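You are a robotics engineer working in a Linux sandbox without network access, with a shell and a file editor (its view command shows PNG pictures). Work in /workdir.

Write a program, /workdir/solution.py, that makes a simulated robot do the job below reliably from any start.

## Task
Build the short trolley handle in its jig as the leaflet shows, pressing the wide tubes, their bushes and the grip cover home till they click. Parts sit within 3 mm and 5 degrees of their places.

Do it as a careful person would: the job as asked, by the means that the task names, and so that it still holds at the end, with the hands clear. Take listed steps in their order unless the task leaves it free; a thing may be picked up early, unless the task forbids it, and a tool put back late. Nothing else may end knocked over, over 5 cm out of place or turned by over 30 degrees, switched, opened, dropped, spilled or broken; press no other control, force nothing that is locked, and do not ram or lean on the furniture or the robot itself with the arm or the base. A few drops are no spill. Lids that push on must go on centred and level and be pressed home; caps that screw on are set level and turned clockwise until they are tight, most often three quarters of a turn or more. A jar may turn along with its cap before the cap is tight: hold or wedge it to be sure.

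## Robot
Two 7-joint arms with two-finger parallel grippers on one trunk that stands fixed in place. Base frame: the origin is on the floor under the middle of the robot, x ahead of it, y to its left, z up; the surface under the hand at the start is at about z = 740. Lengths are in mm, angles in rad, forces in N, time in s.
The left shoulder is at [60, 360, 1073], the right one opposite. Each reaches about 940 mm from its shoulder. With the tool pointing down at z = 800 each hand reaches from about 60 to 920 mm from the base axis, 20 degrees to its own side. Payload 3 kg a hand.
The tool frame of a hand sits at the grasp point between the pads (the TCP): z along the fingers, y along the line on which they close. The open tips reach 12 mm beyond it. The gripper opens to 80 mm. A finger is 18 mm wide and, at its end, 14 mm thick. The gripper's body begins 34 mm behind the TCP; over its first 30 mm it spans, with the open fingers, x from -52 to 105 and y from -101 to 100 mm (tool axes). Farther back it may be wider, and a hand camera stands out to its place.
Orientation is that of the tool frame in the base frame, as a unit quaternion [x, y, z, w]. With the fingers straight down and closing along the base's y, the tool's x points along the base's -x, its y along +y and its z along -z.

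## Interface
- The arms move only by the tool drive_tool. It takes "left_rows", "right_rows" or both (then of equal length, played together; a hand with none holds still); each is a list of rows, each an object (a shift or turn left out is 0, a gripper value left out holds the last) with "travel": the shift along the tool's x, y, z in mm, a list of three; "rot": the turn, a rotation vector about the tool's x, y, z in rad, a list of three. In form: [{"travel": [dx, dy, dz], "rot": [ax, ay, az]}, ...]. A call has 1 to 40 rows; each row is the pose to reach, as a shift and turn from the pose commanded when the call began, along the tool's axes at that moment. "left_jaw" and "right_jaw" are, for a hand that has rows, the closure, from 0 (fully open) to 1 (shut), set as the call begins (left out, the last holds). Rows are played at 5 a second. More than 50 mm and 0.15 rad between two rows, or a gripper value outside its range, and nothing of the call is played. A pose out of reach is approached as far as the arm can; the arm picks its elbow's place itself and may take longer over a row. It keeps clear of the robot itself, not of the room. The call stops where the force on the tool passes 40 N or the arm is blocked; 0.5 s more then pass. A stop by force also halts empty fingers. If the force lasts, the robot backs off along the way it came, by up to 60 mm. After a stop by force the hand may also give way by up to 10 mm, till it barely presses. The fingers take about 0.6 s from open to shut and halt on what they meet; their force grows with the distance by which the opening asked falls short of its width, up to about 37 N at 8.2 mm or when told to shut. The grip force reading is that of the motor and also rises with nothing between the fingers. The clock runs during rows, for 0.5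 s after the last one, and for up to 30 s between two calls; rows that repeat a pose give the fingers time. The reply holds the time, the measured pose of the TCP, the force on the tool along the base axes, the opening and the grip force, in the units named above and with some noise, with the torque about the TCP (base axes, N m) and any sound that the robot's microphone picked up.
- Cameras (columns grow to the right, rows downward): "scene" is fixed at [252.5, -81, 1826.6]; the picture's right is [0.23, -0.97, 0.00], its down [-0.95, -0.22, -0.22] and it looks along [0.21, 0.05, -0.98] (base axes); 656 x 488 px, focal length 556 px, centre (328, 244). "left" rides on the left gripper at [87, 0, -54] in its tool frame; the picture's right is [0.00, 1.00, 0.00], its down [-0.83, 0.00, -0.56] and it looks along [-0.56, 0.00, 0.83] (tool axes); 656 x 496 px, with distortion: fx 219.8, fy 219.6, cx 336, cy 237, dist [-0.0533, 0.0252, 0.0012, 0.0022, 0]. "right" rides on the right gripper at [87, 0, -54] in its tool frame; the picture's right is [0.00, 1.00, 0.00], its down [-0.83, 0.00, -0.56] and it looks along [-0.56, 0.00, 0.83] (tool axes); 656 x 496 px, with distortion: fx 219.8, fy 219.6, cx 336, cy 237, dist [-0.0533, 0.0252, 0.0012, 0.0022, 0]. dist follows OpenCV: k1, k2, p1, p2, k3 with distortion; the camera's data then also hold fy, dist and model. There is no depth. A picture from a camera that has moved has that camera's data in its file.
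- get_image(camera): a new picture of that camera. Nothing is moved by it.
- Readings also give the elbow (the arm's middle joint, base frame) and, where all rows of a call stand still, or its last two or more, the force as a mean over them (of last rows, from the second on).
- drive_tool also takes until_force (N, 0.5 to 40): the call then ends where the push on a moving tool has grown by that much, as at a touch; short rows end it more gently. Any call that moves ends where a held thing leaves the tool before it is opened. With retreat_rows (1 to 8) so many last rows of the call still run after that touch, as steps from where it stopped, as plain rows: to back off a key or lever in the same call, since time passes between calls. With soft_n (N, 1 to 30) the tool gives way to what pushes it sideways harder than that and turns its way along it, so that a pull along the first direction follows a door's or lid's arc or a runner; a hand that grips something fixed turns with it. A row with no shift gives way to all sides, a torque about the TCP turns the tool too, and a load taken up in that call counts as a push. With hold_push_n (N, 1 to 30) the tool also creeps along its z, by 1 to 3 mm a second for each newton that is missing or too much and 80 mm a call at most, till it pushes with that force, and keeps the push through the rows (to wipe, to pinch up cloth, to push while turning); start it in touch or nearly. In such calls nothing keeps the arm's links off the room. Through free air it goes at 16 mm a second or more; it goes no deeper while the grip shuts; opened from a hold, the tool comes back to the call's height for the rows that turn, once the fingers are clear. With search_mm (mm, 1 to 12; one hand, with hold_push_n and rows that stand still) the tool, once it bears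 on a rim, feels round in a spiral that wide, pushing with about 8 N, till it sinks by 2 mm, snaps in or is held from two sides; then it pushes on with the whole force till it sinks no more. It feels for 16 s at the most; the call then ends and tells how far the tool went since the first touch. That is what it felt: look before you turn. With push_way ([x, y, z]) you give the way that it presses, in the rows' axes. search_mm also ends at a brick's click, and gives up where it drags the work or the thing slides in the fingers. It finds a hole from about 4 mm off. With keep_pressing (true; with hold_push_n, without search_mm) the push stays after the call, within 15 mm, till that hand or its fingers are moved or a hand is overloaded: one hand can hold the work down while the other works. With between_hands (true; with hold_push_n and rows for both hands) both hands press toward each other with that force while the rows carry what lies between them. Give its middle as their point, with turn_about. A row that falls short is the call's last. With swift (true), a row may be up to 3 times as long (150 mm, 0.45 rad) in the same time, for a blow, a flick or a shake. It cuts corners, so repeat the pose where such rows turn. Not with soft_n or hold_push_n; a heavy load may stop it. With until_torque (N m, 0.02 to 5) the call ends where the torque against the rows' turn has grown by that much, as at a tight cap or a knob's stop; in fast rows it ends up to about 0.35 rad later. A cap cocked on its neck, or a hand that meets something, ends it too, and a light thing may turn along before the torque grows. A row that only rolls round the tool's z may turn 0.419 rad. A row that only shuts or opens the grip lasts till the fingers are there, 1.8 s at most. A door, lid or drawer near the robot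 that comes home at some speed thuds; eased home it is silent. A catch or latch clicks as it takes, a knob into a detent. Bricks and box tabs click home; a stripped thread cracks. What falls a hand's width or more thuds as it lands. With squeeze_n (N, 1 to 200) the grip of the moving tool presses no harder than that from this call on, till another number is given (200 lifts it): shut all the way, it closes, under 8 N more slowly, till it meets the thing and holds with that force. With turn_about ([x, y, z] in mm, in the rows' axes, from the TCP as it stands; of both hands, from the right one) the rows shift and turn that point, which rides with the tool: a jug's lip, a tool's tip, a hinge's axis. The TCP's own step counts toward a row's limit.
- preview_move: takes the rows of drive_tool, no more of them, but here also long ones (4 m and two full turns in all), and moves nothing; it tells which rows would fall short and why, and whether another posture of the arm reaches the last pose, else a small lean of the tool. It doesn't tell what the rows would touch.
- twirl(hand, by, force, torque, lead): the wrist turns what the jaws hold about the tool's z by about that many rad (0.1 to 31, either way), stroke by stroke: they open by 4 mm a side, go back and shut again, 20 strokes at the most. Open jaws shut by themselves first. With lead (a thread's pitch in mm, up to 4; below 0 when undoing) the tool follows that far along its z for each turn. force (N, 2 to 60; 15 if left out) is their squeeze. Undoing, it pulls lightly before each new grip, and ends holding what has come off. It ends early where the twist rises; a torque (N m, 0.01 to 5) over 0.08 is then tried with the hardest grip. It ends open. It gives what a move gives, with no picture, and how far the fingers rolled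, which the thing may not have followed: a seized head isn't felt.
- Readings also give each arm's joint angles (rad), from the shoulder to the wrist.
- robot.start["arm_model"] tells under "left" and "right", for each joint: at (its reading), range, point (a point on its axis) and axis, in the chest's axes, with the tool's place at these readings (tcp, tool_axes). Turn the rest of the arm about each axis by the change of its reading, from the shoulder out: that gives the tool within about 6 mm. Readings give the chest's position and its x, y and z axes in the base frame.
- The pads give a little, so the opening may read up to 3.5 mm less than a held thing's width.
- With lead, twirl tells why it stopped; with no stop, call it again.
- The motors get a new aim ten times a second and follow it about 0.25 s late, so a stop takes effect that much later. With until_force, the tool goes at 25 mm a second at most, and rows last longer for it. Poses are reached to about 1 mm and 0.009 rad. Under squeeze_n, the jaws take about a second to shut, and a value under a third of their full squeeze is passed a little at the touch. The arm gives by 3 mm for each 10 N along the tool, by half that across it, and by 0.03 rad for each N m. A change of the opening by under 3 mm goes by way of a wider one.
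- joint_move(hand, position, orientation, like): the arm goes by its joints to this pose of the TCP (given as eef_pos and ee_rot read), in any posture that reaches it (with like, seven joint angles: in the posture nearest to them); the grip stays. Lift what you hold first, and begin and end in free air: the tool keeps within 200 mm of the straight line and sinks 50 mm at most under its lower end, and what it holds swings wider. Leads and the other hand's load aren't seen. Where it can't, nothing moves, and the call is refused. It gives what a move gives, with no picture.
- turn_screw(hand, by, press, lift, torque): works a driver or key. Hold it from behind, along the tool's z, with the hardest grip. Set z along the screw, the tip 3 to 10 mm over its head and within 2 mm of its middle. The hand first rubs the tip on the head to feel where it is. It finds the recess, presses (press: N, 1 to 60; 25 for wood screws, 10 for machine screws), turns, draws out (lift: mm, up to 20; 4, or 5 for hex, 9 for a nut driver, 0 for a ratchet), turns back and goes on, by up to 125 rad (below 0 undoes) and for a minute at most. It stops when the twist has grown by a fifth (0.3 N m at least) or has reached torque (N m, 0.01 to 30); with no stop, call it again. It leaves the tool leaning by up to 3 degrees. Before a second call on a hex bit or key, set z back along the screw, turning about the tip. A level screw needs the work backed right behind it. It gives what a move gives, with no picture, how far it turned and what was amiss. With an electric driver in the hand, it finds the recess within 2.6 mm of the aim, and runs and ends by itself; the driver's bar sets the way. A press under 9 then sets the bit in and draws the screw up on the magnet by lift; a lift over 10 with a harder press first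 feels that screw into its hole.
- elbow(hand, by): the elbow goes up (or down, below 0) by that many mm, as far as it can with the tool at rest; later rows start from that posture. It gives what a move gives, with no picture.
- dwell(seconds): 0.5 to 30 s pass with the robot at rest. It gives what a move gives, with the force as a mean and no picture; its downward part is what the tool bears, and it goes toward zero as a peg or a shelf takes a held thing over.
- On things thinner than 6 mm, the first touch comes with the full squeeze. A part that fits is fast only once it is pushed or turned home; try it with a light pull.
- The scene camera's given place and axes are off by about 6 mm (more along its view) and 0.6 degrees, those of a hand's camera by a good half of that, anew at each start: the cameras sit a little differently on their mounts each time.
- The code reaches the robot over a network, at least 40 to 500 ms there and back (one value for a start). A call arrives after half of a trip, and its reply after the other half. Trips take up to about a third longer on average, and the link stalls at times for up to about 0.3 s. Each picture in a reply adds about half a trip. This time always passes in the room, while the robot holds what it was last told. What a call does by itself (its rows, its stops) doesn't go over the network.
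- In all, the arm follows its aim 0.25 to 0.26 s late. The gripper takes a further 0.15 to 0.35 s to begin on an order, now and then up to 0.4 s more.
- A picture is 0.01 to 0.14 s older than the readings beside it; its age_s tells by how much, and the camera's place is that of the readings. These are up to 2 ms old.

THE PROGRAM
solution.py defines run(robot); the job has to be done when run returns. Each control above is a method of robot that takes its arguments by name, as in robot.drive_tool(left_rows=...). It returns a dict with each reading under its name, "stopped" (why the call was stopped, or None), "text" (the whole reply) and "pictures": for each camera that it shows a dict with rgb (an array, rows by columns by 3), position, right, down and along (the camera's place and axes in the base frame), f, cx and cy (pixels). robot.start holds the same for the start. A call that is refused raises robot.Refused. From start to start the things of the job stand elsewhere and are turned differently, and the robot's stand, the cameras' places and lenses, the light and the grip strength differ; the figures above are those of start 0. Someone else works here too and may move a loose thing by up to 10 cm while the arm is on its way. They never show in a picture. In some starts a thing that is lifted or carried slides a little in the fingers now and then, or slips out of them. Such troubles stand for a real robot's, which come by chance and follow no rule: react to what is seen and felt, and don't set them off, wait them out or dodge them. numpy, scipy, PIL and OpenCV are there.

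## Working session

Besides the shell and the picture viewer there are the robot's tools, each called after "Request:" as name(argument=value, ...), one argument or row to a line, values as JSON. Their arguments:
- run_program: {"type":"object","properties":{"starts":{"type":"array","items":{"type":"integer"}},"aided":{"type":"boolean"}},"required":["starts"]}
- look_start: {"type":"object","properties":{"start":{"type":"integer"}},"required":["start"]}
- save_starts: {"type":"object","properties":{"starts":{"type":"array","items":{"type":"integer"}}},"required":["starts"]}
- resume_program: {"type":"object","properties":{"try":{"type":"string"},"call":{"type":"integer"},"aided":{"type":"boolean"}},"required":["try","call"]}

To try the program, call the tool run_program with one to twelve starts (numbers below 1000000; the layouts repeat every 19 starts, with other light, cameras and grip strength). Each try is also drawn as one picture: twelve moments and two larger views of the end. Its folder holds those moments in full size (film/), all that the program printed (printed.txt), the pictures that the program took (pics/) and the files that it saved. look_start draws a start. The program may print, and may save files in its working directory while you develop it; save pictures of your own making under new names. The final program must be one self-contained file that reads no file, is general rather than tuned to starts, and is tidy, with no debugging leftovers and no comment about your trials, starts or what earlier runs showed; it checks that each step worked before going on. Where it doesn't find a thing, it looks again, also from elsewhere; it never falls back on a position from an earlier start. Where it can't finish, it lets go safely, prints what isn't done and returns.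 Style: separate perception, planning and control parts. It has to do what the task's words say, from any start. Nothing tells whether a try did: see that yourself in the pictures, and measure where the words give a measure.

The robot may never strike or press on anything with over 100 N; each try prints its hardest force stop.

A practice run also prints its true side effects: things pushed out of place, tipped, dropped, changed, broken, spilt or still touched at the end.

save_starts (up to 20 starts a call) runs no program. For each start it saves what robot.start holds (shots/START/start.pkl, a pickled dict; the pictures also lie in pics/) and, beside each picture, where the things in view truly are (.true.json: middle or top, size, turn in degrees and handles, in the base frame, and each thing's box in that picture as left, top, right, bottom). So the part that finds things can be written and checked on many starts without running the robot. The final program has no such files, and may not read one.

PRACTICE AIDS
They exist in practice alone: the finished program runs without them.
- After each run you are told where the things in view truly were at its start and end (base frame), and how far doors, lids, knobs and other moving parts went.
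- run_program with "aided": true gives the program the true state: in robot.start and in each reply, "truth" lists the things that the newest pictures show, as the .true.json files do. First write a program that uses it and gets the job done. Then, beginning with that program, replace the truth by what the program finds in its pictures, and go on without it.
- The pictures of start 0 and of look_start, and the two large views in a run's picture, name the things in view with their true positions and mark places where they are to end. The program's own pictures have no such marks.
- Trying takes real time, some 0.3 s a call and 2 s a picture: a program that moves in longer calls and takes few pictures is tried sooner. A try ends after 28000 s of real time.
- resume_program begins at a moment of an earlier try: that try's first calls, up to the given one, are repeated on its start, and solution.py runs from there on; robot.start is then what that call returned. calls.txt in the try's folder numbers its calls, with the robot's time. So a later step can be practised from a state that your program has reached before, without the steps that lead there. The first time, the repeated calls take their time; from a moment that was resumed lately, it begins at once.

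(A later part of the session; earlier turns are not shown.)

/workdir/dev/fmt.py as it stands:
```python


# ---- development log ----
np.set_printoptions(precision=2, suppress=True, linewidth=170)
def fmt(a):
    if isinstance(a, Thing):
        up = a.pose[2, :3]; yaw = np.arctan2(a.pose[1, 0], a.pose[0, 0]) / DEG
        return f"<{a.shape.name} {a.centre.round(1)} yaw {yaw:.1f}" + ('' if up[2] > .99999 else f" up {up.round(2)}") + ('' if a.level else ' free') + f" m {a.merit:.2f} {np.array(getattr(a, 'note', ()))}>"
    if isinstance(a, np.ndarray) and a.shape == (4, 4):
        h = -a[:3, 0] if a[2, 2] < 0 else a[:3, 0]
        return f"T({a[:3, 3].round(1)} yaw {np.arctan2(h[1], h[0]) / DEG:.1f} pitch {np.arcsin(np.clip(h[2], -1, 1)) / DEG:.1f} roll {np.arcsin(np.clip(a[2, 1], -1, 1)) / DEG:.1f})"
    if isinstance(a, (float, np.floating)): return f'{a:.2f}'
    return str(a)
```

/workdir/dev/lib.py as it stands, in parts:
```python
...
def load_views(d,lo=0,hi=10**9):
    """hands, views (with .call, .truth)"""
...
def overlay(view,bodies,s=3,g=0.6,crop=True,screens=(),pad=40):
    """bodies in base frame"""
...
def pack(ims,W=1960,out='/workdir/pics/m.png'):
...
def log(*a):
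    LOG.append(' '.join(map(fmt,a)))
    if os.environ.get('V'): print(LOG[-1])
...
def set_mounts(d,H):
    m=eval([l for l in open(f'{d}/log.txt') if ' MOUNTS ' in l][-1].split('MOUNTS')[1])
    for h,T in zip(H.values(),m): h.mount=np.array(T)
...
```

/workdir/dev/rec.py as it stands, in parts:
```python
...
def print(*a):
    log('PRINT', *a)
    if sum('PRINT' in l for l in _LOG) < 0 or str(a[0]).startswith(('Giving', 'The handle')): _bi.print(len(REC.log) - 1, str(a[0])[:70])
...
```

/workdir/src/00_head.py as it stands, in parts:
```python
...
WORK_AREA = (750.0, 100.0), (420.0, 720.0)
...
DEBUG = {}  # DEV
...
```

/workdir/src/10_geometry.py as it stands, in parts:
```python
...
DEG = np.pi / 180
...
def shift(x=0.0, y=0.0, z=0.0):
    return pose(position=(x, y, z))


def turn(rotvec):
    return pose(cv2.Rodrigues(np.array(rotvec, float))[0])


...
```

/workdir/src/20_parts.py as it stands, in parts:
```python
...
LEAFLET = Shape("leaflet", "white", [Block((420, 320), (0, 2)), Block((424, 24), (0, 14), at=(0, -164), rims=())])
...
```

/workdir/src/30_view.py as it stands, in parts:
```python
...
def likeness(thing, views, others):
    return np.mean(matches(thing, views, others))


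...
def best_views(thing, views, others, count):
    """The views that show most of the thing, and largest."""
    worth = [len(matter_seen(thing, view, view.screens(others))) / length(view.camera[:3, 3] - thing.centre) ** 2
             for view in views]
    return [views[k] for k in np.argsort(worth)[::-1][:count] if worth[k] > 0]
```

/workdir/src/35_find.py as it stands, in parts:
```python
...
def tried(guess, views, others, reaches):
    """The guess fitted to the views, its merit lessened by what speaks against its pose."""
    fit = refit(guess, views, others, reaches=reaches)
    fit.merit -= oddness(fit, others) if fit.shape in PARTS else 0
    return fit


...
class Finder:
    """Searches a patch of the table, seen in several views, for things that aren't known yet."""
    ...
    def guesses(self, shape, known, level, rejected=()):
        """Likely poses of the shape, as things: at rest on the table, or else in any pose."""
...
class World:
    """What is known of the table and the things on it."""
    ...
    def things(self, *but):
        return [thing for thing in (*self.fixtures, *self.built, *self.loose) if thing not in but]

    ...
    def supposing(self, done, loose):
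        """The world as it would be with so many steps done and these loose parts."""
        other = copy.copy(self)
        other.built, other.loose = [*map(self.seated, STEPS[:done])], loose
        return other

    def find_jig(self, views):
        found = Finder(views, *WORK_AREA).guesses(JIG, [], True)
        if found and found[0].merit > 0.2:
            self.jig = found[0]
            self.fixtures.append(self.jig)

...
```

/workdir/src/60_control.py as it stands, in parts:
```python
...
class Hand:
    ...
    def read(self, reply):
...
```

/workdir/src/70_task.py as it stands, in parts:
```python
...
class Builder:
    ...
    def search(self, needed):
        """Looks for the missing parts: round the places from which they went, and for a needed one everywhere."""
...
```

```bash
cd /workdir; grep -vE '^ *[0-9]+    \.' runs/022_start17/log.txt | sed -n 1,110p | cut -c1-200 | grep -vE 'polish|MOUNTS|GRIP' | tail -60
```

```text
  41 found <guide bush [716.  -23.3 750.9] yaw 121.6 m 0.75 [0.96 0.05 0.6 ]>
  41     ? <guide bush [685.2  49.2 750.9] yaw -175.3 m 0.72 [0.91 0.04 0.57]>
  41 found <guide bush [685.2  49.2 750.9] yaw -175.3 m 0.72 [0.91 0.04 0.57]>
  41     ? <return spring [ 444.1 -345.3  751. ] yaw 49.6 m 0.63 [0.79 0.   0.48]>
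  41 found <return spring [ 444.1 -345.3  751. ] yaw 49.6 m 0.63 [0.79 0.   0.48]>
  41     ? <return spring [ 582.7 -281.5  751. ] yaw 71.0 m 0.64 [0.93 0.01 0.37]>
  41 found <return spring [ 582.7 -281.5  751. ] yaw 71.0 m 0.64 [0.93 0.01 0.37]>
  58 cal <jig [584.9  50.  747.2] yaw -90.1 m 0.44 []> [ 0.3  -1.94  5.16  0.08  0.22  0.25] [ 2.12  2.02  2.1   0.01 -0.04 -0.12]
  58     ? <wide tube [482.3 178.6 780. ] yaw -120.7 m 0.72 [0.78 0.04 0.69]>
  66 review <wide tube [482.3 178.6 780. ] yaw -120.7 m 0.72 [0.78 0.04 0.69]> -> <wide tube [481.7 178.7 780. ] yaw 57.0 m 0.67 [0.84 0.08 0.57]>
  66 found <wide tube [481.7 178.7 780. ] yaw 57.0 m 0.67 [0.84 0.08 0.57]>
  66 options 2.50
  66 PLAN left <foot bracket [466.2 334.7 756.8] yaw -79.1 m 0.72 [0.9  0.01 0.55]> cost 2.48 w 39.70 55.70 T([466.3 334.4 758.4] yaw -79.1 pitch -6.0 roll 0.0) -> seat T([584.9  49.6 768.4] yaw -90.1
  68 update <foot bracket [466.1 334.3 756.8] yaw -79.0 m 0.82 [0.95 0.   0.7 ]> moved [-0.1 -0.4  0. ] last 0.82 [0.95 0.   0.7 ]
  72 update <foot bracket [465.8 334.1 756.8] yaw -78.9 m 0.82 [0.96 0.   0.68]> moved [-0.38 -0.18  0.  ] last 0.84 [0.93 0.   0.75]
  82 grasp 0.66  [-0.  0. -0.]
  86 probe [0. 0.] height 1.09 at [ 0.01 -0.26] clicks 0
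  87 pressed 1.09 clicks 0
  92 confirm [0.71 0.61 0.54 0.54 0.55 0.46 0.3 ]
  92 frame T([585.1  49.3 740. ] yaw -90.3 pitch 0.0 roll 0.0)
  92 options None None None
  92 options 0.60
  92 PLAN left <wide tube [481.7 178.7 780. ] yaw 57.0 m 0.67 [0.84 0.08 0.57]> cost 0.60 w 27.70 43.70 T([482.  178.6 795.2] yaw -33.0 pitch -6.0 roll 0.0) -> seat T([585.1 -20.7 821.2] yaw -0.3 pitc
  94 update <wide tube [481.9 177.8 780. ] yaw 59.0 m 0.80 [0.9  0.   0.69]> moved [ 0.26 -0.99  0.  ] last 0.80 [0.9  0.   0.69]
  98 update <wide tube [482.  177.9 780. ] yaw 58.9 m 0.77 [0.92 0.01 0.62]> moved [0.08 0.14 0.  ] last 0.72 [0.92 0.02 0.54]
 106 grasp 0.78  [-0.1  0.8  0. ]
 110 probe [0. 0.] height -0.60 at [0.88 0.02] clicks 1
 111 pressed -0.70 clicks 1
 116 confirm [0.7  0.62 0.55 0.51 0.49 0.4  0.28]
 116 frame T([585.6  49.  740. ] yaw -90.3 pitch 0.0 roll 0.0)
 116 options None None None
 116 lose <wide tube [771.7  93.7 780. ] yaw 100.7 m 0.65 [0.78 0.   0.51]> [771.7   93.69 780.  ]
 116 PRINT wide tube: the part is not to be found, or not to be got at
 124     ? <wide tube [770.9  93.9 780. ] yaw 99.7 m 0.64 [0.75 0.03 0.56]>
 132 review <wide tube [770.9  93.9 780. ] yaw 99.7 m 0.64 [0.75 0.03 0.56]> -> <wide tube [771.2  93.8 780. ] yaw 98.2 m 0.64 [0.83 0.09 0.54]>
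 132 found <wide tube [771.2  93.8 780. ] yaw 98.2 m 0.64 [0.83 0.09 0.54]>
 132 options None None None
 132 lose <wide tube [771.2  93.8 780. ] yaw 98.2 m 0.64 [0.83 0.09 0.54]> [771.19  93.8  780.  ]
 132 PRINT wide tube: the part is not to be found, or not to be got at
 140     ? <wide tube [771.1  93.5 780. ] yaw 97.5 m 0.61 [0.74 0.04 0.52]>
 148 review <wide tube [771.1  93.5 780. ] yaw 97.5 m 0.61 [0.74 0.04 0.52]> -> <wide tube [771.2  93.7 780. ] yaw 98.4 m 0.64 [0.81 0.07 0.55]>
 148 found <wide tube [771.2  93.7 780. ] yaw 98.4 m 0.64 [0.81 0.07 0.55]>
 148 options None None None
 148 lose <wide tube [771.2  93.7 780. ] yaw 98.4 m 0.64 [0.81 0.07 0.55]> [771.24  93.67 780.  ]
 148 PRINT wide tube: the part is not to be found, or not to be got at
 156     ? <wide tube [771.5  93.6 780. ] yaw 95.7 m 0.61 [0.76 0.04 0.5 ]>
 164 review <wide tube [771.5  93.6 780. ] yaw 95.7 m 0.61 [0.76 0.04 0.5 ]> -> <wide tube [771.4  93.8 780. ] yaw 99.5 m 0.66 [0.82 0.07 0.58]>
 164 found <wide tube [771.4  93.8 780. ] yaw 99.5 m 0.66 [0.82 0.07 0.58]>
 164 options None None None
 164 lose <wide tube [771.4  93.8 780. ] yaw 99.5 m 0.66 [0.82 0.07 0.58]> [771.44  93.84 780.  ]
 164 PRINT wide tube: the part is not to be found, or not to be got at
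 172     ? <wide tube [770.9  93.3 780. ] yaw 100.0 m 0.63 [0.78 0.04 0.51]>
 180 review <wide tube [770.9  93.3 780. ] yaw 100.0 m 0.63 [0.78 0.04 0.51]> -> <wide tube [770.9  93.6 780. ] yaw 100.3 m 0.65 [0.81 0.07 0.57]>
 180 found <wide tube [770.9  93.6 780. ] yaw 100.3 m 0.65 [0.81 0.07 0.57]>
 180 options None None None
 180 lose <wide tube [770.9  93.6 780. ] yaw 100.3 m 0.65 [0.81 0.07 0.57]> [770.94  93.62 780.  ]
 180 PRINT wide tube: the part is not to be found, or not to be got at
 188     ? <wide tube [770.9  93.5 780. ] yaw 97.6 m 0.60 [0.74 0.04 0.5 ]>
 196 review <wide tube [770.9  93.5 780. ] yaw 97.6 m 0.60 [0.74 0.04 0.5 ]> -> <wide tube [771.1  94.  780. ] yaw 100.0 m 0.62 [0.8  0.07 0.52]>
 196 found <wide tube [771.1  94.  780. ] yaw 100.0 m 0.62 [0.8  0.07 0.52]>
```

```bash
cd /workdir; cat dev/t9.py; cat dev/lib.py; cat dev/t7.py
```

```text
exec(open('/workdir/dev/lib.py').read())
cv2.setNumThreads(1)
def load_world(s):
    rec=load_rec(f'keep/sv/{s}'); rb=Dummy(); rb.start=rec[0][2]
    H={k:Hand(rb,k) for k in('left','right')}
    things,clutter,sides,mounts=pickle.load(open(f'keep/sv/{s}/world.pkl','rb'))
    W=World(); W.clutter,W.sides=clutter,sides
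    for n,T,l in things:
        t=Thing(SHAPES[n],T,l); (W.loose if t.shape in PARTS else W.fixtures).append(t)
        if t.shape is JIG: W.jig=t; W.frame=T
    return W,list(H.values())
if __name__=='__main__':
  for s in map(int,sys.argv[1:]):
    W,hands=load_world(s); out=[]; t00=time.time()
    for step in STEPS:
        t0=time.time()
        plans=[p for t in W.loose if t.shape is step.shape for p in [Planner(W,hands,t).to_seat(step)] if p]
        if not plans:
            c=[t for t in W.loose if t.shape is step.shape]
            out.append(f'NONE:{step.shape.name}'+(fmt(c[0]) if c else 'missing')); 
            if c: W.loose.remove(c[0])
        else:
            p=min(plans,key=lambda p:p.cost); W.loose.remove(p.thing)
            if os.environ.get('V'): print(step.shape.name,p.hand.side,'%.1f'%p.cost,p.width,p.opening,fmt(p.thing.pose@p.grasp),fmt(p.goal@p.grasp),p.grasp[:3,3],'%.1fs'%(time.time()-t0))
            out.append(f'{p.hand.side[0]}{p.cost:.1f}')
        W.built.append(Thing(step.shape,W.frame@step.seat))
    print(s,'%.0fs'%(time.time()-t00),*out,flush=True)
import glob,pickle,json,sys,time,os
os.environ.setdefault('OMP_NUM_THREADS','1'); os.environ.setdefault('OPENBLAS_NUM_THREADS','1')
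from PIL import Image
for f in sorted(glob.glob('/workdir/src/*.py')): exec(compile(open(f).read(),f,'exec'))
np.set_printoptions(precision=2, suppress=True, linewidth=170)
def load_rec(d):
    return pickle.load(open(f'{d}/rec.pkl','rb'))
def with_rgb(d,k,r):
    if isinstance(r,dict) and r.get('pictures'):
        r=dict(r); r['pictures']={c:dict(p,rgb=np.array(Image.open(f'{d}/v_{k:04d}_{c}.png').convert('RGB'))) for c,p in r['pictures'].items()}
    return r
class Dummy: pass
def load_views(d,lo=0,hi=10**9):
    """hands, views (with .call, .truth)"""
    log=load_rec(d); rb=Dummy(); rb.start=log[0][2]
    H={s:Hand(rb,s) for s in('left','right')}; H['left'].other,H['right'].other=H['right'],H['left']
    views=[]
    for k,(name,kw,r) in enumerate(log):
        if not isinstance(r,dict): continue
        if 'left_eef_pos' in r:
            for h in H.values(): h.read(r)
        if name=='get_image' and kw['camera'] in H and lo<=k<=hi:
            v=View(with_rgb(d,k,r)['pictures'][kw['camera']],H[kw['camera']]); v.call=k; v.truth=r.get('truth') or []; views.append(v)
    return H,views
SHAPES={s.name:s for s in globals().values() if isinstance(s,Shape)}
def true_things(views):
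    out=[]
    for v in views:
        for t in v.truth:
            if not any(t['name']==o['name'] and length(np.subtract(t['centre'],o['centre']))<5 for o in out): out.append(t)
    return out
def true_pose(t):
    s=SHAPES[t['name']]
    return shift(t['centre'][0],t['centre'][1],t['foot_top_z'][0])@turn(Z*t['yaw']*DEG)
def overlay(view,bodies,s=3,g=0.6,crop=True,screens=(),pad=40):
    """bodies in base frame"""
    C=inverse(view.camera); bodies=[(sh,C@T) for sh,T in bodies]; screens=[(sh,C@T) for sh,T in screens]
    im=cv2.resize((255*(view.rgb/255.)**g).astype(np.uint8),None,fx=s,fy=s,interpolation=cv2.INTER_CUBIC); allp=[]
    for i,(sh,T) in enumerate(bodies):
        e=Edges(view,sh,T,bodies[:i]+bodies[i+1:]+list(screens))
        if not len(e.points): continue
        px=(view.pixels(carry(T,e.points))+.5)*s-.5; allp.append(px)
        for u,v in px: cv2.circle(im,(int(round(u*8)),int(round(v*8))),6,(255,0,0),-1,cv2.LINE_AA,3)
    if crop and allp:
        a=np.vstack(allp); lo=np.maximum(a.min(0)-pad,0).astype(int); hi=(a.max(0)+pad).astype(int); im=im[lo[1]:hi[1],lo[0]:hi[0]]
    elif crop: im=im[:20,:20]
    return np.ascontiguousarray(im)
def label(im,t):
    im=np.ascontiguousarray(im); cv2.putText(im,str(t),(3,16),0,.55,(255,255,0),2); return im
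def pack(ims,W=1960,out='/workdir/pics/m.png'):
    rows=[[]]
    for im in ims:
        im=im[:,:W]
        if im.ndim==2: im=np.dstack([im]*3)
        if sum(i.shape[1] for i in rows[-1])+im.shape[1]>W: rows.append([])
        rows[-1].append(im.astype(np.uint8))
    R=[]
    for r in rows:
        H=max(i.shape[0] for i in r); R.append(np.hstack([np.pad(i,((0,H-i.shape[0]),(0,0),(0,0))) for i in r]))
    W=max(a.shape[1] for a in R)
    Image.fromarray(np.vstack([np.pad(a,((0,0),(0,W-a.shape[1]),(0,0))) for a in R])).save(out)
exec(open('/workdir/dev/fmt.py').read())
LOG=[]
def log(*a):
    LOG.append(' '.join(map(fmt,a)))
    if os.environ.get('V'): print(LOG[-1])
import re
def run_mounts(d,H):
    """sets the mounts as the run calibrated them; gives the jig pose"""
    l=[l for l in open(f'{d}/log.txt') if ' cal <' in l][-1]
    a=[np.array(x.split(),float) for x in re.findall(r'\[([-\d\. e]+)\]',l)]
    for h,x in zip(H.values(),a[1:]): h.mount=h.given_mount@twist(x[:6]/[1,1,1,57.3,57.3,57.3])
    return shift(*a[0][:2],TABLE)@turn(Z*float(l.split('yaw')[1].split()[0])*DEG)
def true_scene(d,views):
    tt=true_things(views); things=[Thing(SHAPES[t['name']],true_pose(t)) for t in tt if t['name'] in SHAPES and t['tilt']==0 and t['name']!='leaflet']
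    return things+[Thing(JIG,pickle.load(open('/workdir/keep/cal0.pkl','rb'))[int(d.split('start')[1])%19][1])]
def show_mount(h): return untwist(inverse(h.given_mount)@h.mount)*[1,1,1,57.3,57.3,57.3]
def set_mounts(d,H):
    m=eval([l for l in open(f'{d}/log.txt') if ' MOUNTS ' in l][-1].split('MOUNTS')[1])
    for h,T in zip(H.values(),m): h.mount=np.array(T)
def view_at(d,*calls):
    out=[]
    for k in calls:
        H,v=load_views(d,k,k); set_mounts(d,H); out+=v
    return out
load_rec=lru_cache(2)(load_rec)
exec(open('/workdir/dev/lib.py').read())
cv2.setNumThreads(1)
cal=pickle.load(open('keep/cal0.pkl','rb'))
for s in map(int,sys.argv[1:]):
    t0=time.time(); H,views=load_views(f'keep/sv/{s}'); _,J,tt=cal[s]
    W=World(); W.find_jig(views[:8]); m=W.jig.merit; calibrate(list(H.values()),views,[W.jig],[],reaches=(12,9,5,2.5,1.5))
    W.take_stock(views)
    def d(t): return min([length(t.centre-o['centre']) for o in tt if o['name']==t.shape.name]+[length(t.pose[:3,3]-J[:3,3]) if t.shape is JIG else 999])
    print(s,'%.0fs'%(time.time()-t0),' '.join(f"{t.shape.name.split()[0][:3]+t.shape.name.split()[-1][:2]}:{d(t):.1f}/{t.merit*100:.0f}"+('' if t.pose[2,2]>.99 else '^') for t in W.things() if t.shape is not LEAFLET and (t.merit<.56 or d(t)>2.5 or t.pose[2,2]<.99)),'MISSING' *any(W.missing(q.shape) for q in STEPS),len(W.clutter),flush=True)
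    pickle.dump(([(t.shape.name,t.pose,t.level) for t in W.things()],W.clutter,W.sides,{k:h.mount for k,h in H.items()}),open(f'keep/sv/{s}/world.pkl','wb'))
```

```bash
cd /workdir; for s in 17 6 25 23 4 11; do echo == $s; grep -E 'leaflet|stand <' runs/022_start$s/log.txt | cut -c1-420 | head -4; done; for d in runs/021_start17 runs/019_start6 runs/019_start4; do echo $d; grep -E 'leaflet' $d/log.txt | cut -c1-200 | head -2; done
```

```text
== 17
  41     ? <leaflet [964.3 200.4 868.5] yaw 37.2 up [0.   0.82 0.57] m 0.31 [0.92 0.42 0.12]>
  41 stand <tube stand [ 668.2 -223.1  754.8] yaw -90.2 m 0.80 [0.96 0.   0.63]> <narrow tube [ 697.7 -229.5  807.9] yaw -90.2 up [ 0.01 -0.01  1.  ] free m 0.60 [0.73 0.06 0.52]> <narrow tube [ 638.3 -228.8  807.9] yaw -90.7 up [0.01 0.02 1.  ] free m 0.55 [0.78 0.2  0.51]> <push rod [ 698.1 -289.1  800.3] yaw -90.4 up [-0.01  0.01  1.  ] free m 0.75 [0.88 0.   0.63]> <push rod [ 637.8 -288.7  800.3] yaw -90.4 up [-
== 6
  41     ? <leaflet [1085.6  277.6  868.5] yaw -40.1 up [0.   0.82 0.57] m 0.36 [0.9  0.3  0.12]>
  41 stand <tube stand [ 706.7 -111.1  754.8] yaw -94.5 m 0.52 [0.91 0.31 0.44]> <narrow tube [ 734.4 -117.8  807.9] yaw -94.9 up [-0.03 -0.04  1.  ] free m 0.48 [0.76 0.16 0.37]> <narrow tube [ 675.7 -110.5  807.9] yaw -95.6 up [-0.03 -0.03  1.  ] free m 0.39 [0.66 0.26 0.38]> <push rod [ 733.3 -178.9  800.3] yaw -95.0 up [-0.01 -0.01  1.  ] free m 0.23 [0.23 0.14 0.37]> <push rod [ 670.6 -171.   800.3] yaw -95.0 up
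== 25
  42     ? <leaflet [959.6 152.9 868.5] yaw -87.1 up [0.   0.82 0.57] m 0.21 [0.12 0.23 0.52]>
  42 stand <tube stand [ 709.5 -110.   754.8] yaw -96.2 m 0.85 [0.96 0.   0.73]> <narrow tube [ 739.2 -117.1  807.9] yaw -95.8 free m 0.65 [0.74 0.04 0.62]> <narrow tube [ 680.2 -111.   807.9] yaw -96.9 up [0.   0.01 1.  ] free m 0.61 [0.79 0.19 0.61]> <push rod [ 732.8 -176.6  800.3] yaw -96.2 up [0.01 0.   1.  ] free m 0.86 [0.94 0.   0.78]> <push rod [ 673.1 -170.5  800.3] yaw -96.2 free m 0.86 [0.95 0.   0.77]>
== 23
  42     ? <leaflet [1022.9  291.6  868.5] yaw -96.0 up [0.   0.82 0.57] m 0.25 [0.87 0.58 0.22]>
  42 stand <tube stand [669.7 -87.4 754.8] yaw -99.2 m 0.86 [0.96 0.   0.76]> <narrow tube [698.8 -96.3 807.9] yaw -99.9 free m 0.60 [0.72 0.19 0.68]> <narrow tube [639.5 -86.8 807.9] yaw -98.8 up [ 0.   -0.01  1.  ] free m 0.59 [0.76 0.3  0.71]> <push rod [ 689.3 -155.5  800.3] yaw -99.3 up [0. 0. 1.] free m 0.82 [0.85 0.   0.79]> <push rod [ 630.  -145.9  800.3] yaw -99.3 free m 0.86 [0.91 0.   0.81]>
== 4
  42     ? <leaflet [1053.   233.9  868.5] yaw -120.0 up [0.   0.82 0.57] m 0.24 [0.88 0.73 0.33]>
  42 stand <tube stand [669.9 -87.5 754.8] yaw -99.3 m 0.85 [0.97 0.   0.73]> <narrow tube [699.1 -95.9 807.9] yaw -99.8 up [-0.01  0.    1.  ] free m 0.60 [0.73 0.12 0.59]> <narrow tube [640.1 -86.6 807.9] yaw -99.9 up [-0.01  0.01  1.  ] free m 0.54 [0.77 0.27 0.58]> <push rod [ 689.3 -155.4  800.3] yaw -99.3 up [0.   0.01 1.  ] free m 0.82 [0.88 0.   0.76]> <push rod [ 630.  -145.6  800.3] yaw -99.3 up [0.01 0.   
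== 11
  41     ? <leaflet [960.2 284.7 868.5] yaw -80.4 up [0.   0.82 0.57] m 0.24 [0.35 0.29 0.42]>
  41 stand <tube stand [735.4 -84.  754.8] yaw -97.1 m 0.84 [0.96 0.   0.72]> <narrow tube [764.7 -91.8 807.9] yaw -97.7 free m 0.66 [0.76 0.08 0.63]> <narrow tube [705.  -84.2 807.9] yaw -97.2 up [-0. -0.  1.] free m 0.59 [0.79 0.23 0.61]> <push rod [ 757.4 -151.7  800.3] yaw -97.2 up [0.01 0.01 1.  ] free m 0.86 [0.95 0.   0.78]> <push rod [ 697.7 -144.1  800.3] yaw -97.2 up [0.01 0.01 1.  ] free m 0.86 [0.92 0.   
runs/021_start17
  41     ? <leaflet [939.3  87.  871.6] yaw -93.7 up [0.   0.82 0.57] m 0.50 [0.8  0.33 0.54]>
runs/019_start6
  41     ? <leaflet [980.5 155.4 871.6] yaw -87.0 up [0.   0.82 0.57] m 0.50 [0.8  0.26 0.46]>
runs/019_start4
  42     ? <leaflet [910.4 308.7 871.6] yaw -88.4 up [0.   0.82 0.57] m 0.41 [0.81 0.35 0.36]>
```

```bash
cd /workdir; diff <(cat keep/src_021/20_parts.py keep/src_021/30_view.py keep/src_021/35_find.py) <(cat src/20_parts.py src/30_view.py src/35_find.py) | head -120; ls keep keep/sv
```

```text
36c36,37
<     Block((22, 13.9), (0, 119.8), 2.5, holes=[Block((18.5, 10.3), (40, 119.8), 1, rims=(1,))])])
---
>     Block((22, 13.9), (0, 13.6), 2.5, colour="black"),
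>     Block((22, 13.9), (13.6, 119.8), 2.5, holes=[Block((18.5, 10.3), (40, 119.8), 1, rims=(1,))], rims=(1,))])
63c64
< LEAFLET = Shape("leaflet", "white", [Block((420, 320), (0, 2))])
---
> LEAFLET = Shape("leaflet", "white", [Block((420, 320), (0, 2)), Block((424, 24), (0, 14), at=(0, -164), rims=())])
127c128
<     "steel": [(-0.60, 0.60), (0.04, 0.22), (-0.09, 0.11)],
---
>     "steel": [(-0.42, 0.60), (0.04, 0.22), (-0.09, 0.11)],
370c371
<             spill += share @ np.maximum(sample(edges.evidence, beyond), 0), share.sum()
---
>             spill += share @ np.maximum(sample(view.evidence(thing.shape.colour), beyond), 0), share.sum()
570c571
<     def find(self, shape, known, any_pose=False, rejected=()):
---
>     def find(self, shape, known, any_pose=False, rejected=(), hints=()):
572c573,575
<         best = Thing(shape, np.eye(4))
---
>         best = max([Thing(shape, np.eye(4)),
>                     *(tried(hint, best_views(hint, self.views, known, 4), known, (4, 2.5, 1.5)) for hint in hints
>                       if all(length(hint.centre - other.centre) > 15 for other in rejected))], key=plausibility)
634a638
>         self.hints = []                     # poses in which a part that has gone may well turn up
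743a748,763
>         self.hints.append(thing)
> 
>     def suspect(self, finder, shape):
>         """The likeliest guess for a missing part that has not been looked into yet."""
>         doubts, hints = ([thing for thing in some if thing.shape is shape] for some in (self.doubts, self.hints))
>         return finder.find(shape, self.things(), True, doubts, hints[-6:])
> 
>     def recheck(self, views, place):
>         """Fits anew the loose parts near a place where something has happened, and drops those that have gone."""
>         for part in [part for part in self.loose if length((part.centre - place)[:2]) < 200]:
>             showing = best_views(part, views, self.things(part), 3)
>             fit = refit(part, showing, self.things(part), [6, 6, 0, 0, 0, 0.2], reaches=(5, 2.5, 1.5))
>             if fit.merit > LIKELY and length(fit.centre - part.centre) > 1.5:
>                 part.pose = fit.pose
>             elif len(showing) == 3 and fit.merit < min(DOUBTFUL, part.merit / 2):
>                 self.lose(part, part.centre)
keep:
cal0.pkl
col.pkl
fit1.pkl
fit2.pkl
geo
mount3.pkl
r10
r11
r13
r14
r8
r9
src_018
src_021
sv

keep/sv:
0
1
10
11
12
13
14
15
16
17
18
2
3
4
5
6
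7
8
9
```

```bash
cd /workdir; cat > /tmp/l.py <<'E'
exec(open('/workdir/dev/lib.py').read())
d='runs/022_start17'
H,views=load_views(d,0,41); set_mounts(d,H)
W=World(); W.find_jig(views[:8])
F=Finder(views,*WORK_AREA)
g=F.guesses(LEAFLET,W.things(),True)
ims=[]
for t in g:
    v=best_views(t,views,W.things(),4)
    f=tried(t,v,W.things(),(5,2.5))
    print(fmt(t),fmt(f))
t=g[0]; v=best_views(t,views,W.things(),4); f=tried(t,v,W.things(),(5,2.5))
pack([overlay(x,[(LEAFLET,f.pose)],s=1,crop=False) for x in v],W=1320)
E
python /tmp/l.py
```

```text
<leaflet [928.9  84.9 868.5] yaw -93.6 up [0.   0.82 0.57] m 0.77 []> <leaflet [916.7  85.2 868.5] yaw -94.0 up [0.   0.82 0.57] m 0.11 [0.07 0.2  0.35]>
<leaflet [1067.4   38.5  868.5] yaw -111.7 up [0.   0.82 0.57] m 0.44 []> <leaflet [1066.5   39.7  868.5] yaw -110.7 up [0.   0.82 0.57] m 0.20 [0.9 0.7 0.2]>
```

View /workdir/pics/m.png

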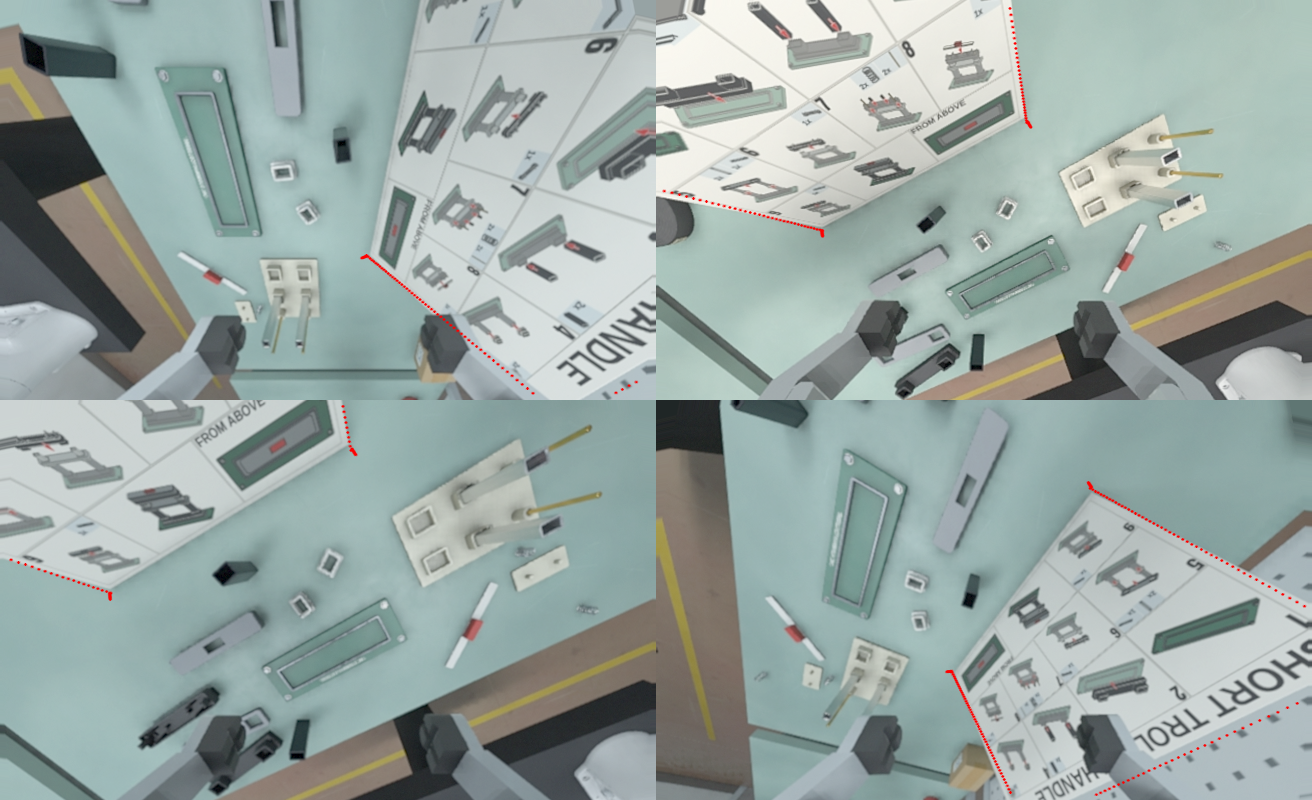

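```bash
cd /workdir; grep -vE '^ *[0-9]+    \.' runs/022_start6/log.txt | grep -vE 'polish|MOUNTS|GRIP' | cut -c1-210 | sed -n 1,50p; grep -E 'cal <|stand <' runs/019_start6/log.txt | cut -c1-500
```

```text
   3 jig <jig [647.5 157.7 747.2] yaw -88.3 m 0.48 []>
  41 cal <jig [635.  150.  747.2] yaw -89.9 m 0.48 []> [-3.63 -2.4  -8.82  0.52 -0.12 -0.4 ] [ 0.87 -2.44 -0.09  0.19  1.11 -1.5 ]
  41     ? <leaflet [1085.6  277.6  868.5] yaw -40.1 up [0.   0.82 0.57] m 0.36 [0.9  0.3  0.12]>
  41     ? <tube stand [ 706.3 -109.4  754.8] yaw 85.0 m 0.46 [0.92 0.33 0.32]>
  41 stand <tube stand [ 706.7 -111.1  754.8] yaw -94.5 m 0.52 [0.91 0.31 0.44]> <narrow tube [ 734.4 -117.8  807.9] yaw -94.9 up [-0.03 -0.04  1.  ] free m 0.48 [0.76 0.16 0.37]> <narrow tube [ 675.7 -110.5  8
  41     ? <spring stand [ 592.8 -206.3  748. ] yaw -88.4 m 0.53 [0.69 0.09 0.46]>
  41     ? <button bar [897.4  34.9 749.5] yaw 93.2 up [-0.  0. -1.] m 0.44 [0.62 0.26 0.53]>
  41     ? <foot bracket [514.3 312.3 756.8] yaw 100.5 m 0.80 [0.96 0.03 0.67]>
  41 found <foot bracket [514.3 312.3 756.8] yaw 100.5 m 0.80 [0.96 0.03 0.67]>
  41     ? <grip shell [781.2 242.6 761.9] yaw 89.5 m 0.64 [0.97 0.24 0.56]>
  41 found <grip shell [781.2 242.6 761.9] yaw 89.5 m 0.64 [0.97 0.24 0.56]>
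  41     ? <top bezel [618.4 428.  746. ] yaw 87.6 m 0.80 [0.94 0.01 0.66]>
  41 found <top bezel [618.4 428.  746. ] yaw 87.6 m 0.80 [0.94 0.01 0.66]>
  41     ? <grip cover [708.2 334.9 749.2] yaw -80.0 m 0.80 [0.84 0.02 0.79]>
  41 found <grip cover [708.2 334.9 749.2] yaw -80.0 m 0.80 [0.84 0.02 0.79]>
  41     ? <wide tube [834.9 165.  780. ] yaw -3.1 m 0.60 [0.84 0.12 0.5 ]>
  41 found <wide tube [834.9 165.  780. ] yaw -3.1 m 0.60 [0.84 0.12 0.5 ]>
  41     ? <wide tube [821.6 -63.9 780. ] yaw 170.1 m 0.37 [0.55 0.18 0.37]>
  41     ? <push rod [623.8 800.3 743. ] yaw -90.2 up [ 0. -1.  0.] m 0.15 [-0.05  0.13  0.49]>
  41     ? <guide bush [907.6 -34.5 753.3] yaw 88.2 up [ 0.   -0.97 -0.24] m 0.38 [0.75 0.36 0.37]>
  41     ? <return spring [753.   95.2 746. ] yaw -140.4 up [ 0. -1.  0.] m 0.33 [0.58 0.21 0.3 ]>
  58 cal <jig [634.9 149.8 747.2] yaw -90.1 m 0.48 []> [-3.97 -2.81 -9.42  0.39 -0.08 -0.27] [ 1.38 -1.15  7.55 -0.1   0.26 -0.32]
  58     ? <button bar [ 516.6 -177.1  749.5] yaw -72.2 m 0.75 [0.75 0.01 0.76]>
  68 review <button bar [ 516.6 -177.1  749.5] yaw -72.2 m 0.75 [0.75 0.01 0.76]> -> <button bar [ 516.7 -177.5  749.5] yaw -72.1 m 0.76 [0.78 0.01 0.75]>
  68 found <button bar [ 516.7 -177.5  749.5] yaw -72.1 m 0.76 [0.78 0.01 0.75]>
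  68     ? <wide tube [821.7 -64.8 780. ] yaw 166.6 m 0.67 [0.73 0.08 0.68]>
  76 review <wide tube [821.7 -64.8 780. ] yaw 166.6 m 0.67 [0.73 0.08 0.68]> -> <wide tube [821.7 -64.9 780. ] yaw 167.0 m 0.71 [0.84 0.05 0.63]>
  76 found <wide tube [821.7 -64.9 780. ] yaw 167.0 m 0.71 [0.84 0.05 0.63]>
  76     ? <push rod [437.8 404.9 743. ] yaw -0.9 up [ 0. -1.  0.] m 0.11 [0.37 0.36 0.2 ]>
  76     ? <push rod [826.3 739.1 902.7] yaw 115.5 up [-0.08  0.78 -0.62] free m 0.16 [0.73 0.03 0.42]>
  76     ? <push rod [449.7  35.5 743. ] yaw 0.1 up [ 0. -1.  0.] m 0.27 [0.21 0.16 0.49]>
  84 review <push rod [449.7  35.5 743. ] yaw 0.1 up [ 0. -1.  0.] m 0.27 [0.21 0.16 0.49]> -> <push rod [449.3  36.5 743. ] yaw -0.2 up [ 0. -1.  0.] m 0.07 [-0.07  0.09  0.31]>
  84     ? <guide bush [ 609.2 -291.9  750.9] yaw -54.1 m 0.72 [0.78 0.03 0.68]>
  93 review <guide bush [ 609.2 -291.9  750.9] yaw -54.1 m 0.72 [0.78 0.03 0.68]> -> <guide bush [ 608.8 -292.1  750.9] yaw -53.9 m 0.77 [0.89 0.01 0.66]>
  93 found <guide bush [ 608.8 -292.1  750.9] yaw -53.9 m 0.77 [0.89 0.01 0.66]>
  93     ? <guide bush [748.9  82.3 750.9] yaw -49.2 m 0.82 [0.93 0.01 0.71]>
 102 review <guide bush [748.9  82.3 750.9] yaw -49.2 m 0.82 [0.93 0.01 0.71]> -> <guide bush [748.8  82.2 750.9] yaw -49.0 m 0.79 [0.94 0.02 0.65]>
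 102 found <guide bush [748.8  82.2 750.9] yaw -49.0 m 0.79 [0.94 0.02 0.65]>
 102     ? <return spring [498.   97.4 751. ] yaw 27.0 m 0.69 [0.96 0.   0.42]>
 111 review <return spring [498.   97.4 751. ] yaw 27.0 m 0.69 [0.96 0.   0.42]> -> <return spring [497.5  97.8 751. ] yaw 27.0 m 0.62 [0.97 0.02 0.3 ]>
 111 found <return spring [497.5  97.8 751. ] yaw 27.0 m 0.62 [0.97 0.02 0.3 ]>
 111     ? <return spring [844.3   4.3 751. ] yaw -174.3 m 0.65 [0.77 0.   0.52]>
 119 review <return spring [844.3   4.3 751. ] yaw -174.3 m 0.65 [0.77 0.   0.52]> -> <return spring [844.9   3.3 751. ] yaw -174.3 m 0.61 [0.86 0.03 0.39]>
 119 found <return spring [844.9   3.3 751. ] yaw -174.3 m 0.61 [0.86 0.03 0.39]>
 119 options 2.20
 119 PLAN left <foot bracket [514.  312.9 756.8] yaw 100.4 m 0.80 [0.96 0.03 0.67]> cost 2.21 w 39.70 55.70 T([514.  312.6 758.4] yaw -79.6 pitch -6.0 roll 0.0) -> seat T([634.9 149.5 768.4] yaw -90.1 pitch -6.
 122 update <foot bracket [514.1 312.6 756.8] yaw 100.4 m 0.86 [0.96 0.   0.76]> moved [ 0.1  -0.31  0.  ] last 0.86 [0.96 0.   0.76]
 126 update <foot bracket [514.3 312.5 756.8] yaw 100.4 m 0.85 [0.94 0.   0.77]> moved [ 0.2  -0.05  0.  ] last 0.83 [0.88 0.   0.77]
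 133 grasp 0.67  [-0.   0.2  0. ]
 136 probe [0. 0.] height 1.03 at [ 0.09 -0.39] clicks 0
  41 cal <jig [634.7 149.7 747.2] yaw -90.0 m 0.46 []> [-4.73 -1.42 -8.65  0.59  0.03 -0.3 ] [ 3.11 -0.71  7.57 -0.02  0.13 -0.43]
  41 stand <tube stand [ 709.6 -109.9  754.8] yaw -96.2 m 0.83 [0.95 0.   0.72]> <narrow tube [ 739.7 -117.3  807.9] yaw -95.8 up [0.01 0.01 1.  ] free m 0.71 [0.89 0.1  0.64]> <narrow tube [ 679.9 -111.4  807.9] yaw -96.5 up [-0.01 -0.    1.  ] free m 0.65 [0.9  0.21 0.61]> <push rod [ 733.  -177.1  800.3] yaw -96.2 up [0.01 0.   1.  ] free m 0.86 [0.94 0.   0.78]> <push rod [ 673.2 -171.4  800.3] yaw -96.2 up [ 0.01 -0.    1.  ] free m 0.84 [0.95 0.   0.74]>
  59 cal <jig [635.  150.  747.2] yaw -90.0 m 0.46 []> [-4.04 -3.01 -9.65  0.36 -0.04 -0.31] [ 1.42 -0.97  7.41 -0.07  0.28 -0.36]
```

```bash
cd /workdir; awk '$1>=345 && $1<=403' runs/022_start23/log.txt | grep -vE '^ *[0-9]+    \. [0-9]' | grep -vE 'MOUNTS|GRIP' | cut -c1-330; cat > /tmp/l.py <<'E'
exec(open('/workdir/dev/lib.py').read())
d='runs/022_start23'
H,views=load_views(d,350,361); set_mounts(d,H)
l=[l for l in open(f'{d}/log.txt') if ' frame T' in l][-1]; print(l)
a=np.array(re.search(r'\[(.*?)\]',l)[1].split(),float); fr=shift(*a)@turn(Z*float(l.split('yaw')[1].split()[0])*DEG)
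W=World(); W.frame=fr; W=W.supposing(6,[])
p=W.built[-1]
for v in views: print(v.call,likeness(p,[v],W.things(p)),DEBUG['like'])
pack([overlay(x,[(p.shape,p.pose)],s=3,screens=[(t.shape,t.pose) for t in W.built[:-1]],g=1) for x in views],W=1500)
E
python /tmp/l.py
```

```text
 345    . look left
 345 grasp 0.57  [-0.  0.  0.]
 348 probe [0. 0.] height 0.40 at [ 0.2  -0.31] clicks 0
 349 pressed 0.40 clicks 0
 352    . look left
 354    . look left
 354 confirm [ 0.22  0.14  0.11  0.08  0.04  0.02 -0.04]
 356    . look left
 358    . look left
 361    . look left
 361 confirm [0.23 0.15 0.11 0.1  0.07 0.03 0.02]
 361 PRINT narrow tube: the part does not sit in its place
 363    . look left
 365    . look left
 367    . look left
 369    . look left
 369     polish <narrow tube [391.6 278.2 747. ] yaw -0.5 up [ 0. -1.  0.] m 0.27 [0.26 0.09 0.36]> <narrow tube [395.6 281.7 751. ] yaw 89.5 up [-1.  0.  0.] m 0.24 [0.17 0.08 0.39]> <narrow tube [395.7 283.4 751. ] yaw -90.6 up [-1.  0.  0.] m 0.15 [0.04 0.06 0.32]>
 369     polish <narrow tube [362.   92.9 751. ] yaw 39.7 up [-1.  0.  0.] m 0.15 [0.19 0.04 0.14]> <narrow tube [360.9  92.6 747. ] yaw -52.7 up [ 0. -1.  0.] m 0.14 [0.18 0.02 0.11]> <narrow tube [361.9  92.9 751. ] yaw -140.6 up [-1.  0.  0.] m 0.05 [-0.03  0.05  0.17]>
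 369     polish <narrow tube [784.8 326.8 803.5] yaw 95.8 up [-0.13 -0.53  0.84] free m 0.29 [0.83 0.36 0.39]> <narrow tube [786.6 327.9 806.4] yaw 152.8 up [-0.53 -0.2   0.82] free m 0.21 [0.75 0.38 0.42]> <narrow tube [784.9 327.5 808.7] yaw -141.2 up [-0.45  0.35  0.82] free m 0.19 [0.79 0.37 0.44]>
 369     polish <narrow tube [761.5 212.6 840.7] yaw 97.6 up [ 0.14  0.57 -0.81] free m 0.10 [0.66 0.18 0.51]> <narrow tube [760.1 212.1 842.8] yaw -95.6 up [-0.3   0.5   0.81] free m 0.05 [0.64 0.13 0.38]> <narrow tube [763.4 209.5 839.7] yaw 116.3 up [-0.08 -0.58  0.81] free m -0.01 [0.65 0.23 0.36]>
 369     ? <narrow tube [391.6 278.2 747. ] yaw -0.5 up [ 0. -1.  0.] m 0.27 [0.26 0.09 0.36]>
 371    . look left
 373    . look left
 375    . look left
 377    . look left
 377     polish <narrow tube [390.7 278.  747. ] yaw 179.6 up [ 0. -1.  0.] m 0.14 [0.11 0.08 0.26]> <narrow tube [390.4 278.  747. ] yaw 0.1 up [ 0. -1.  0.] m 0.13 [0.08 0.09 0.27]> <narrow tube [391.9 279.1 751. ] yaw -90.0 up [-1.  0.  0.] m 0.06 [0.14 0.18 0.17]>
 377 review <narrow tube [391.6 278.2 747. ] yaw -0.5 up [ 0. -1.  0.] m 0.27 [0.26 0.09 0.36]> -> <narrow tube [390.7 278.  747. ] yaw 179.6 up [ 0. -1.  0.] m 0.14 [0.11 0.08 0.26]>
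 377     polish <narrow tube [390.8 164.4 747. ] yaw -180.0 up [ 0. -1.  0.] m 0.25 [0.21 0.11 0.39]> <narrow tube [394.9 165.5 751. ] yaw -90.0 up [-1.  0.  0.] m 0.22 [0.16 0.09 0.38]> <narrow tube [390.8 164.5 747. ] yaw 0.0 up [ 0. -1.  0.] m 0.16 [0.04 0.1  0.39]>
 377     polish <narrow tube [392.5 168.5 751. ] yaw -110.8 up [-1.  0.  0.] m 0.15 [0.23 0.06 0.15]> <narrow tube [390. 168. 747.] yaw 166.0 up [ 0. -1.  0.] m 0.13 [0.17 0.08 0.17]> <narrow tube [392.8 168.4 751. ] yaw 69.8 up [-1.  0.  0.] m 0.09 [0.13 0.07 0.13]>
 377     polish <narrow tube [374.3 101.4 751. ] yaw 52.9 up [-1.  0.  0.] m 0.12 [0.21 0.04 0.08]> <narrow tube [375.5 101.5 747. ] yaw -37.9 up [ 0. -1.  0.] m 0.11 [0.18 0.03 0.07]> <narrow tube [374.6 102.  751. ] yaw -126.8 up [-1.  0.  0.] m -0.02 [-0.08  0.04  0.08]>
 377     polish <narrow tube [825.1 170.  756. ] yaw 11.6 up [-0.96  0.29 -0.04] free m 0.63 [0.87 0.25 0.64]> <narrow tube [825.  171.2 756.1] yaw 10.9 up [-0.96  0.29 -0.04] free m 0.63 [0.87 0.25 0.64]> <narrow tube [820.3 173.  758.4] yaw -178.7 up [-0.89 -0.45 -0.  ] free m 0.44 [0.78 0.24 0.51]>
 377     ? <narrow tube [825.1 170.  756. ] yaw 11.6 up [-0.96  0.29 -0.04] free m 0.63 [0.87 0.25 0.64]>
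 379    . look left
 381    . look left
 383    . look left
 385    . look left
 385     polish <narrow tube [826.7 170.5 753.5] yaw -177.4 up [ 0.97 -0.23 -0.  ] free m 0.58 [0.74 0.15 0.57]> <narrow tube [826.9 164.6 753.4] yaw 3.7 up [-0.97 -0.23  0.01] free m 0.55 [0.71 0.18 0.57]> <narrow tube [826.8 166.5 753.4] yaw 2.6 up [-0.97  0.23 -0.  ] free m 0.55 [0.72 0.17 0.56]>
 385 review <narrow tube [825.1 170.  756. ] yaw 11.6 up [-0.96  0.29 -0.04] free m 0.63 [0.87 0.25 0.64]> -> <narrow tube [826.7 170.5 753.5] yaw -177.4 up [ 0.97 -0.23 -0.  ] free m 0.58 [0.74 0.15 0.57]>
 385 found <narrow tube [826.7 170.5 753.5] yaw -177.4 up [ 0.97 -0.23 -0.  ] free m 0.58 [0.74 0.15 0.57]>
 385 options 1.10
 385 options None None None
 385 PLAN left <narrow tube [698.8 -96.3 807.9] yaw -99.9 free m 0.60 [0.72 0.19 0.68]> cost 1.09 w 13.90 29.90 T([699.3 -94.7 859.1] yaw -99.9 pitch 0.0 roll -0.2) -> seat T([585.4 132.1 877.1] yaw -90.1 pitch -0.1 roll 0.0) None
 387    . look left
 390    . look left
 390 update <narrow tube [698.2 -96.3 807.6] yaw -99.0 up [-0.01 -0.02  1.  ] free m 0.62 [0.51 0.02 0.75]> moved [-0.62 -0.04 -0.25] last 0.45 [0.27 0.   0.62]
 394    . look left
 394 update <narrow tube [698.6 -96.5 808.1] yaw -99.4 free m 0.64 [0.61 0.04 0.7 ]> moved [ 0.42 -0.18  0.44] last 0.69 [0.78 0.05 0.65]
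 399    . look left
 402    . look left
 402 grasp 0.60  [-0.   0.1  0. ]
 403 PRINT narrow tube: the part met something above its seat
 403 options 0.00
 403 PLAN left <narrow tube [586.  130.1 945.8] yaw -90.3 free m 0.00 []> cost 0.01 w 13.90 29.90 T([585.9 131.3 997.1] yaw -90.3 pitch -0.1 roll 0.1) -> seat T([585.4 131.8 877.2] yaw -90.1 pitch -0.1 roll 0.0) None
 328 frame T([585.6 200.6 740. ] yaw -90.1 pitch 0.0 roll 0.0)

352 0.271665868688834 [0.18 0.12 0.48]
354 0.16652156202187718 [0.01 0.   0.33]
356 0.27676391722261023 [0.19 0.06 0.43]
358 0.22932312503711505 [0.24 0.18 0.4 ]
361 0.08509324768739221 [-0.11  0.01  0.29]
```

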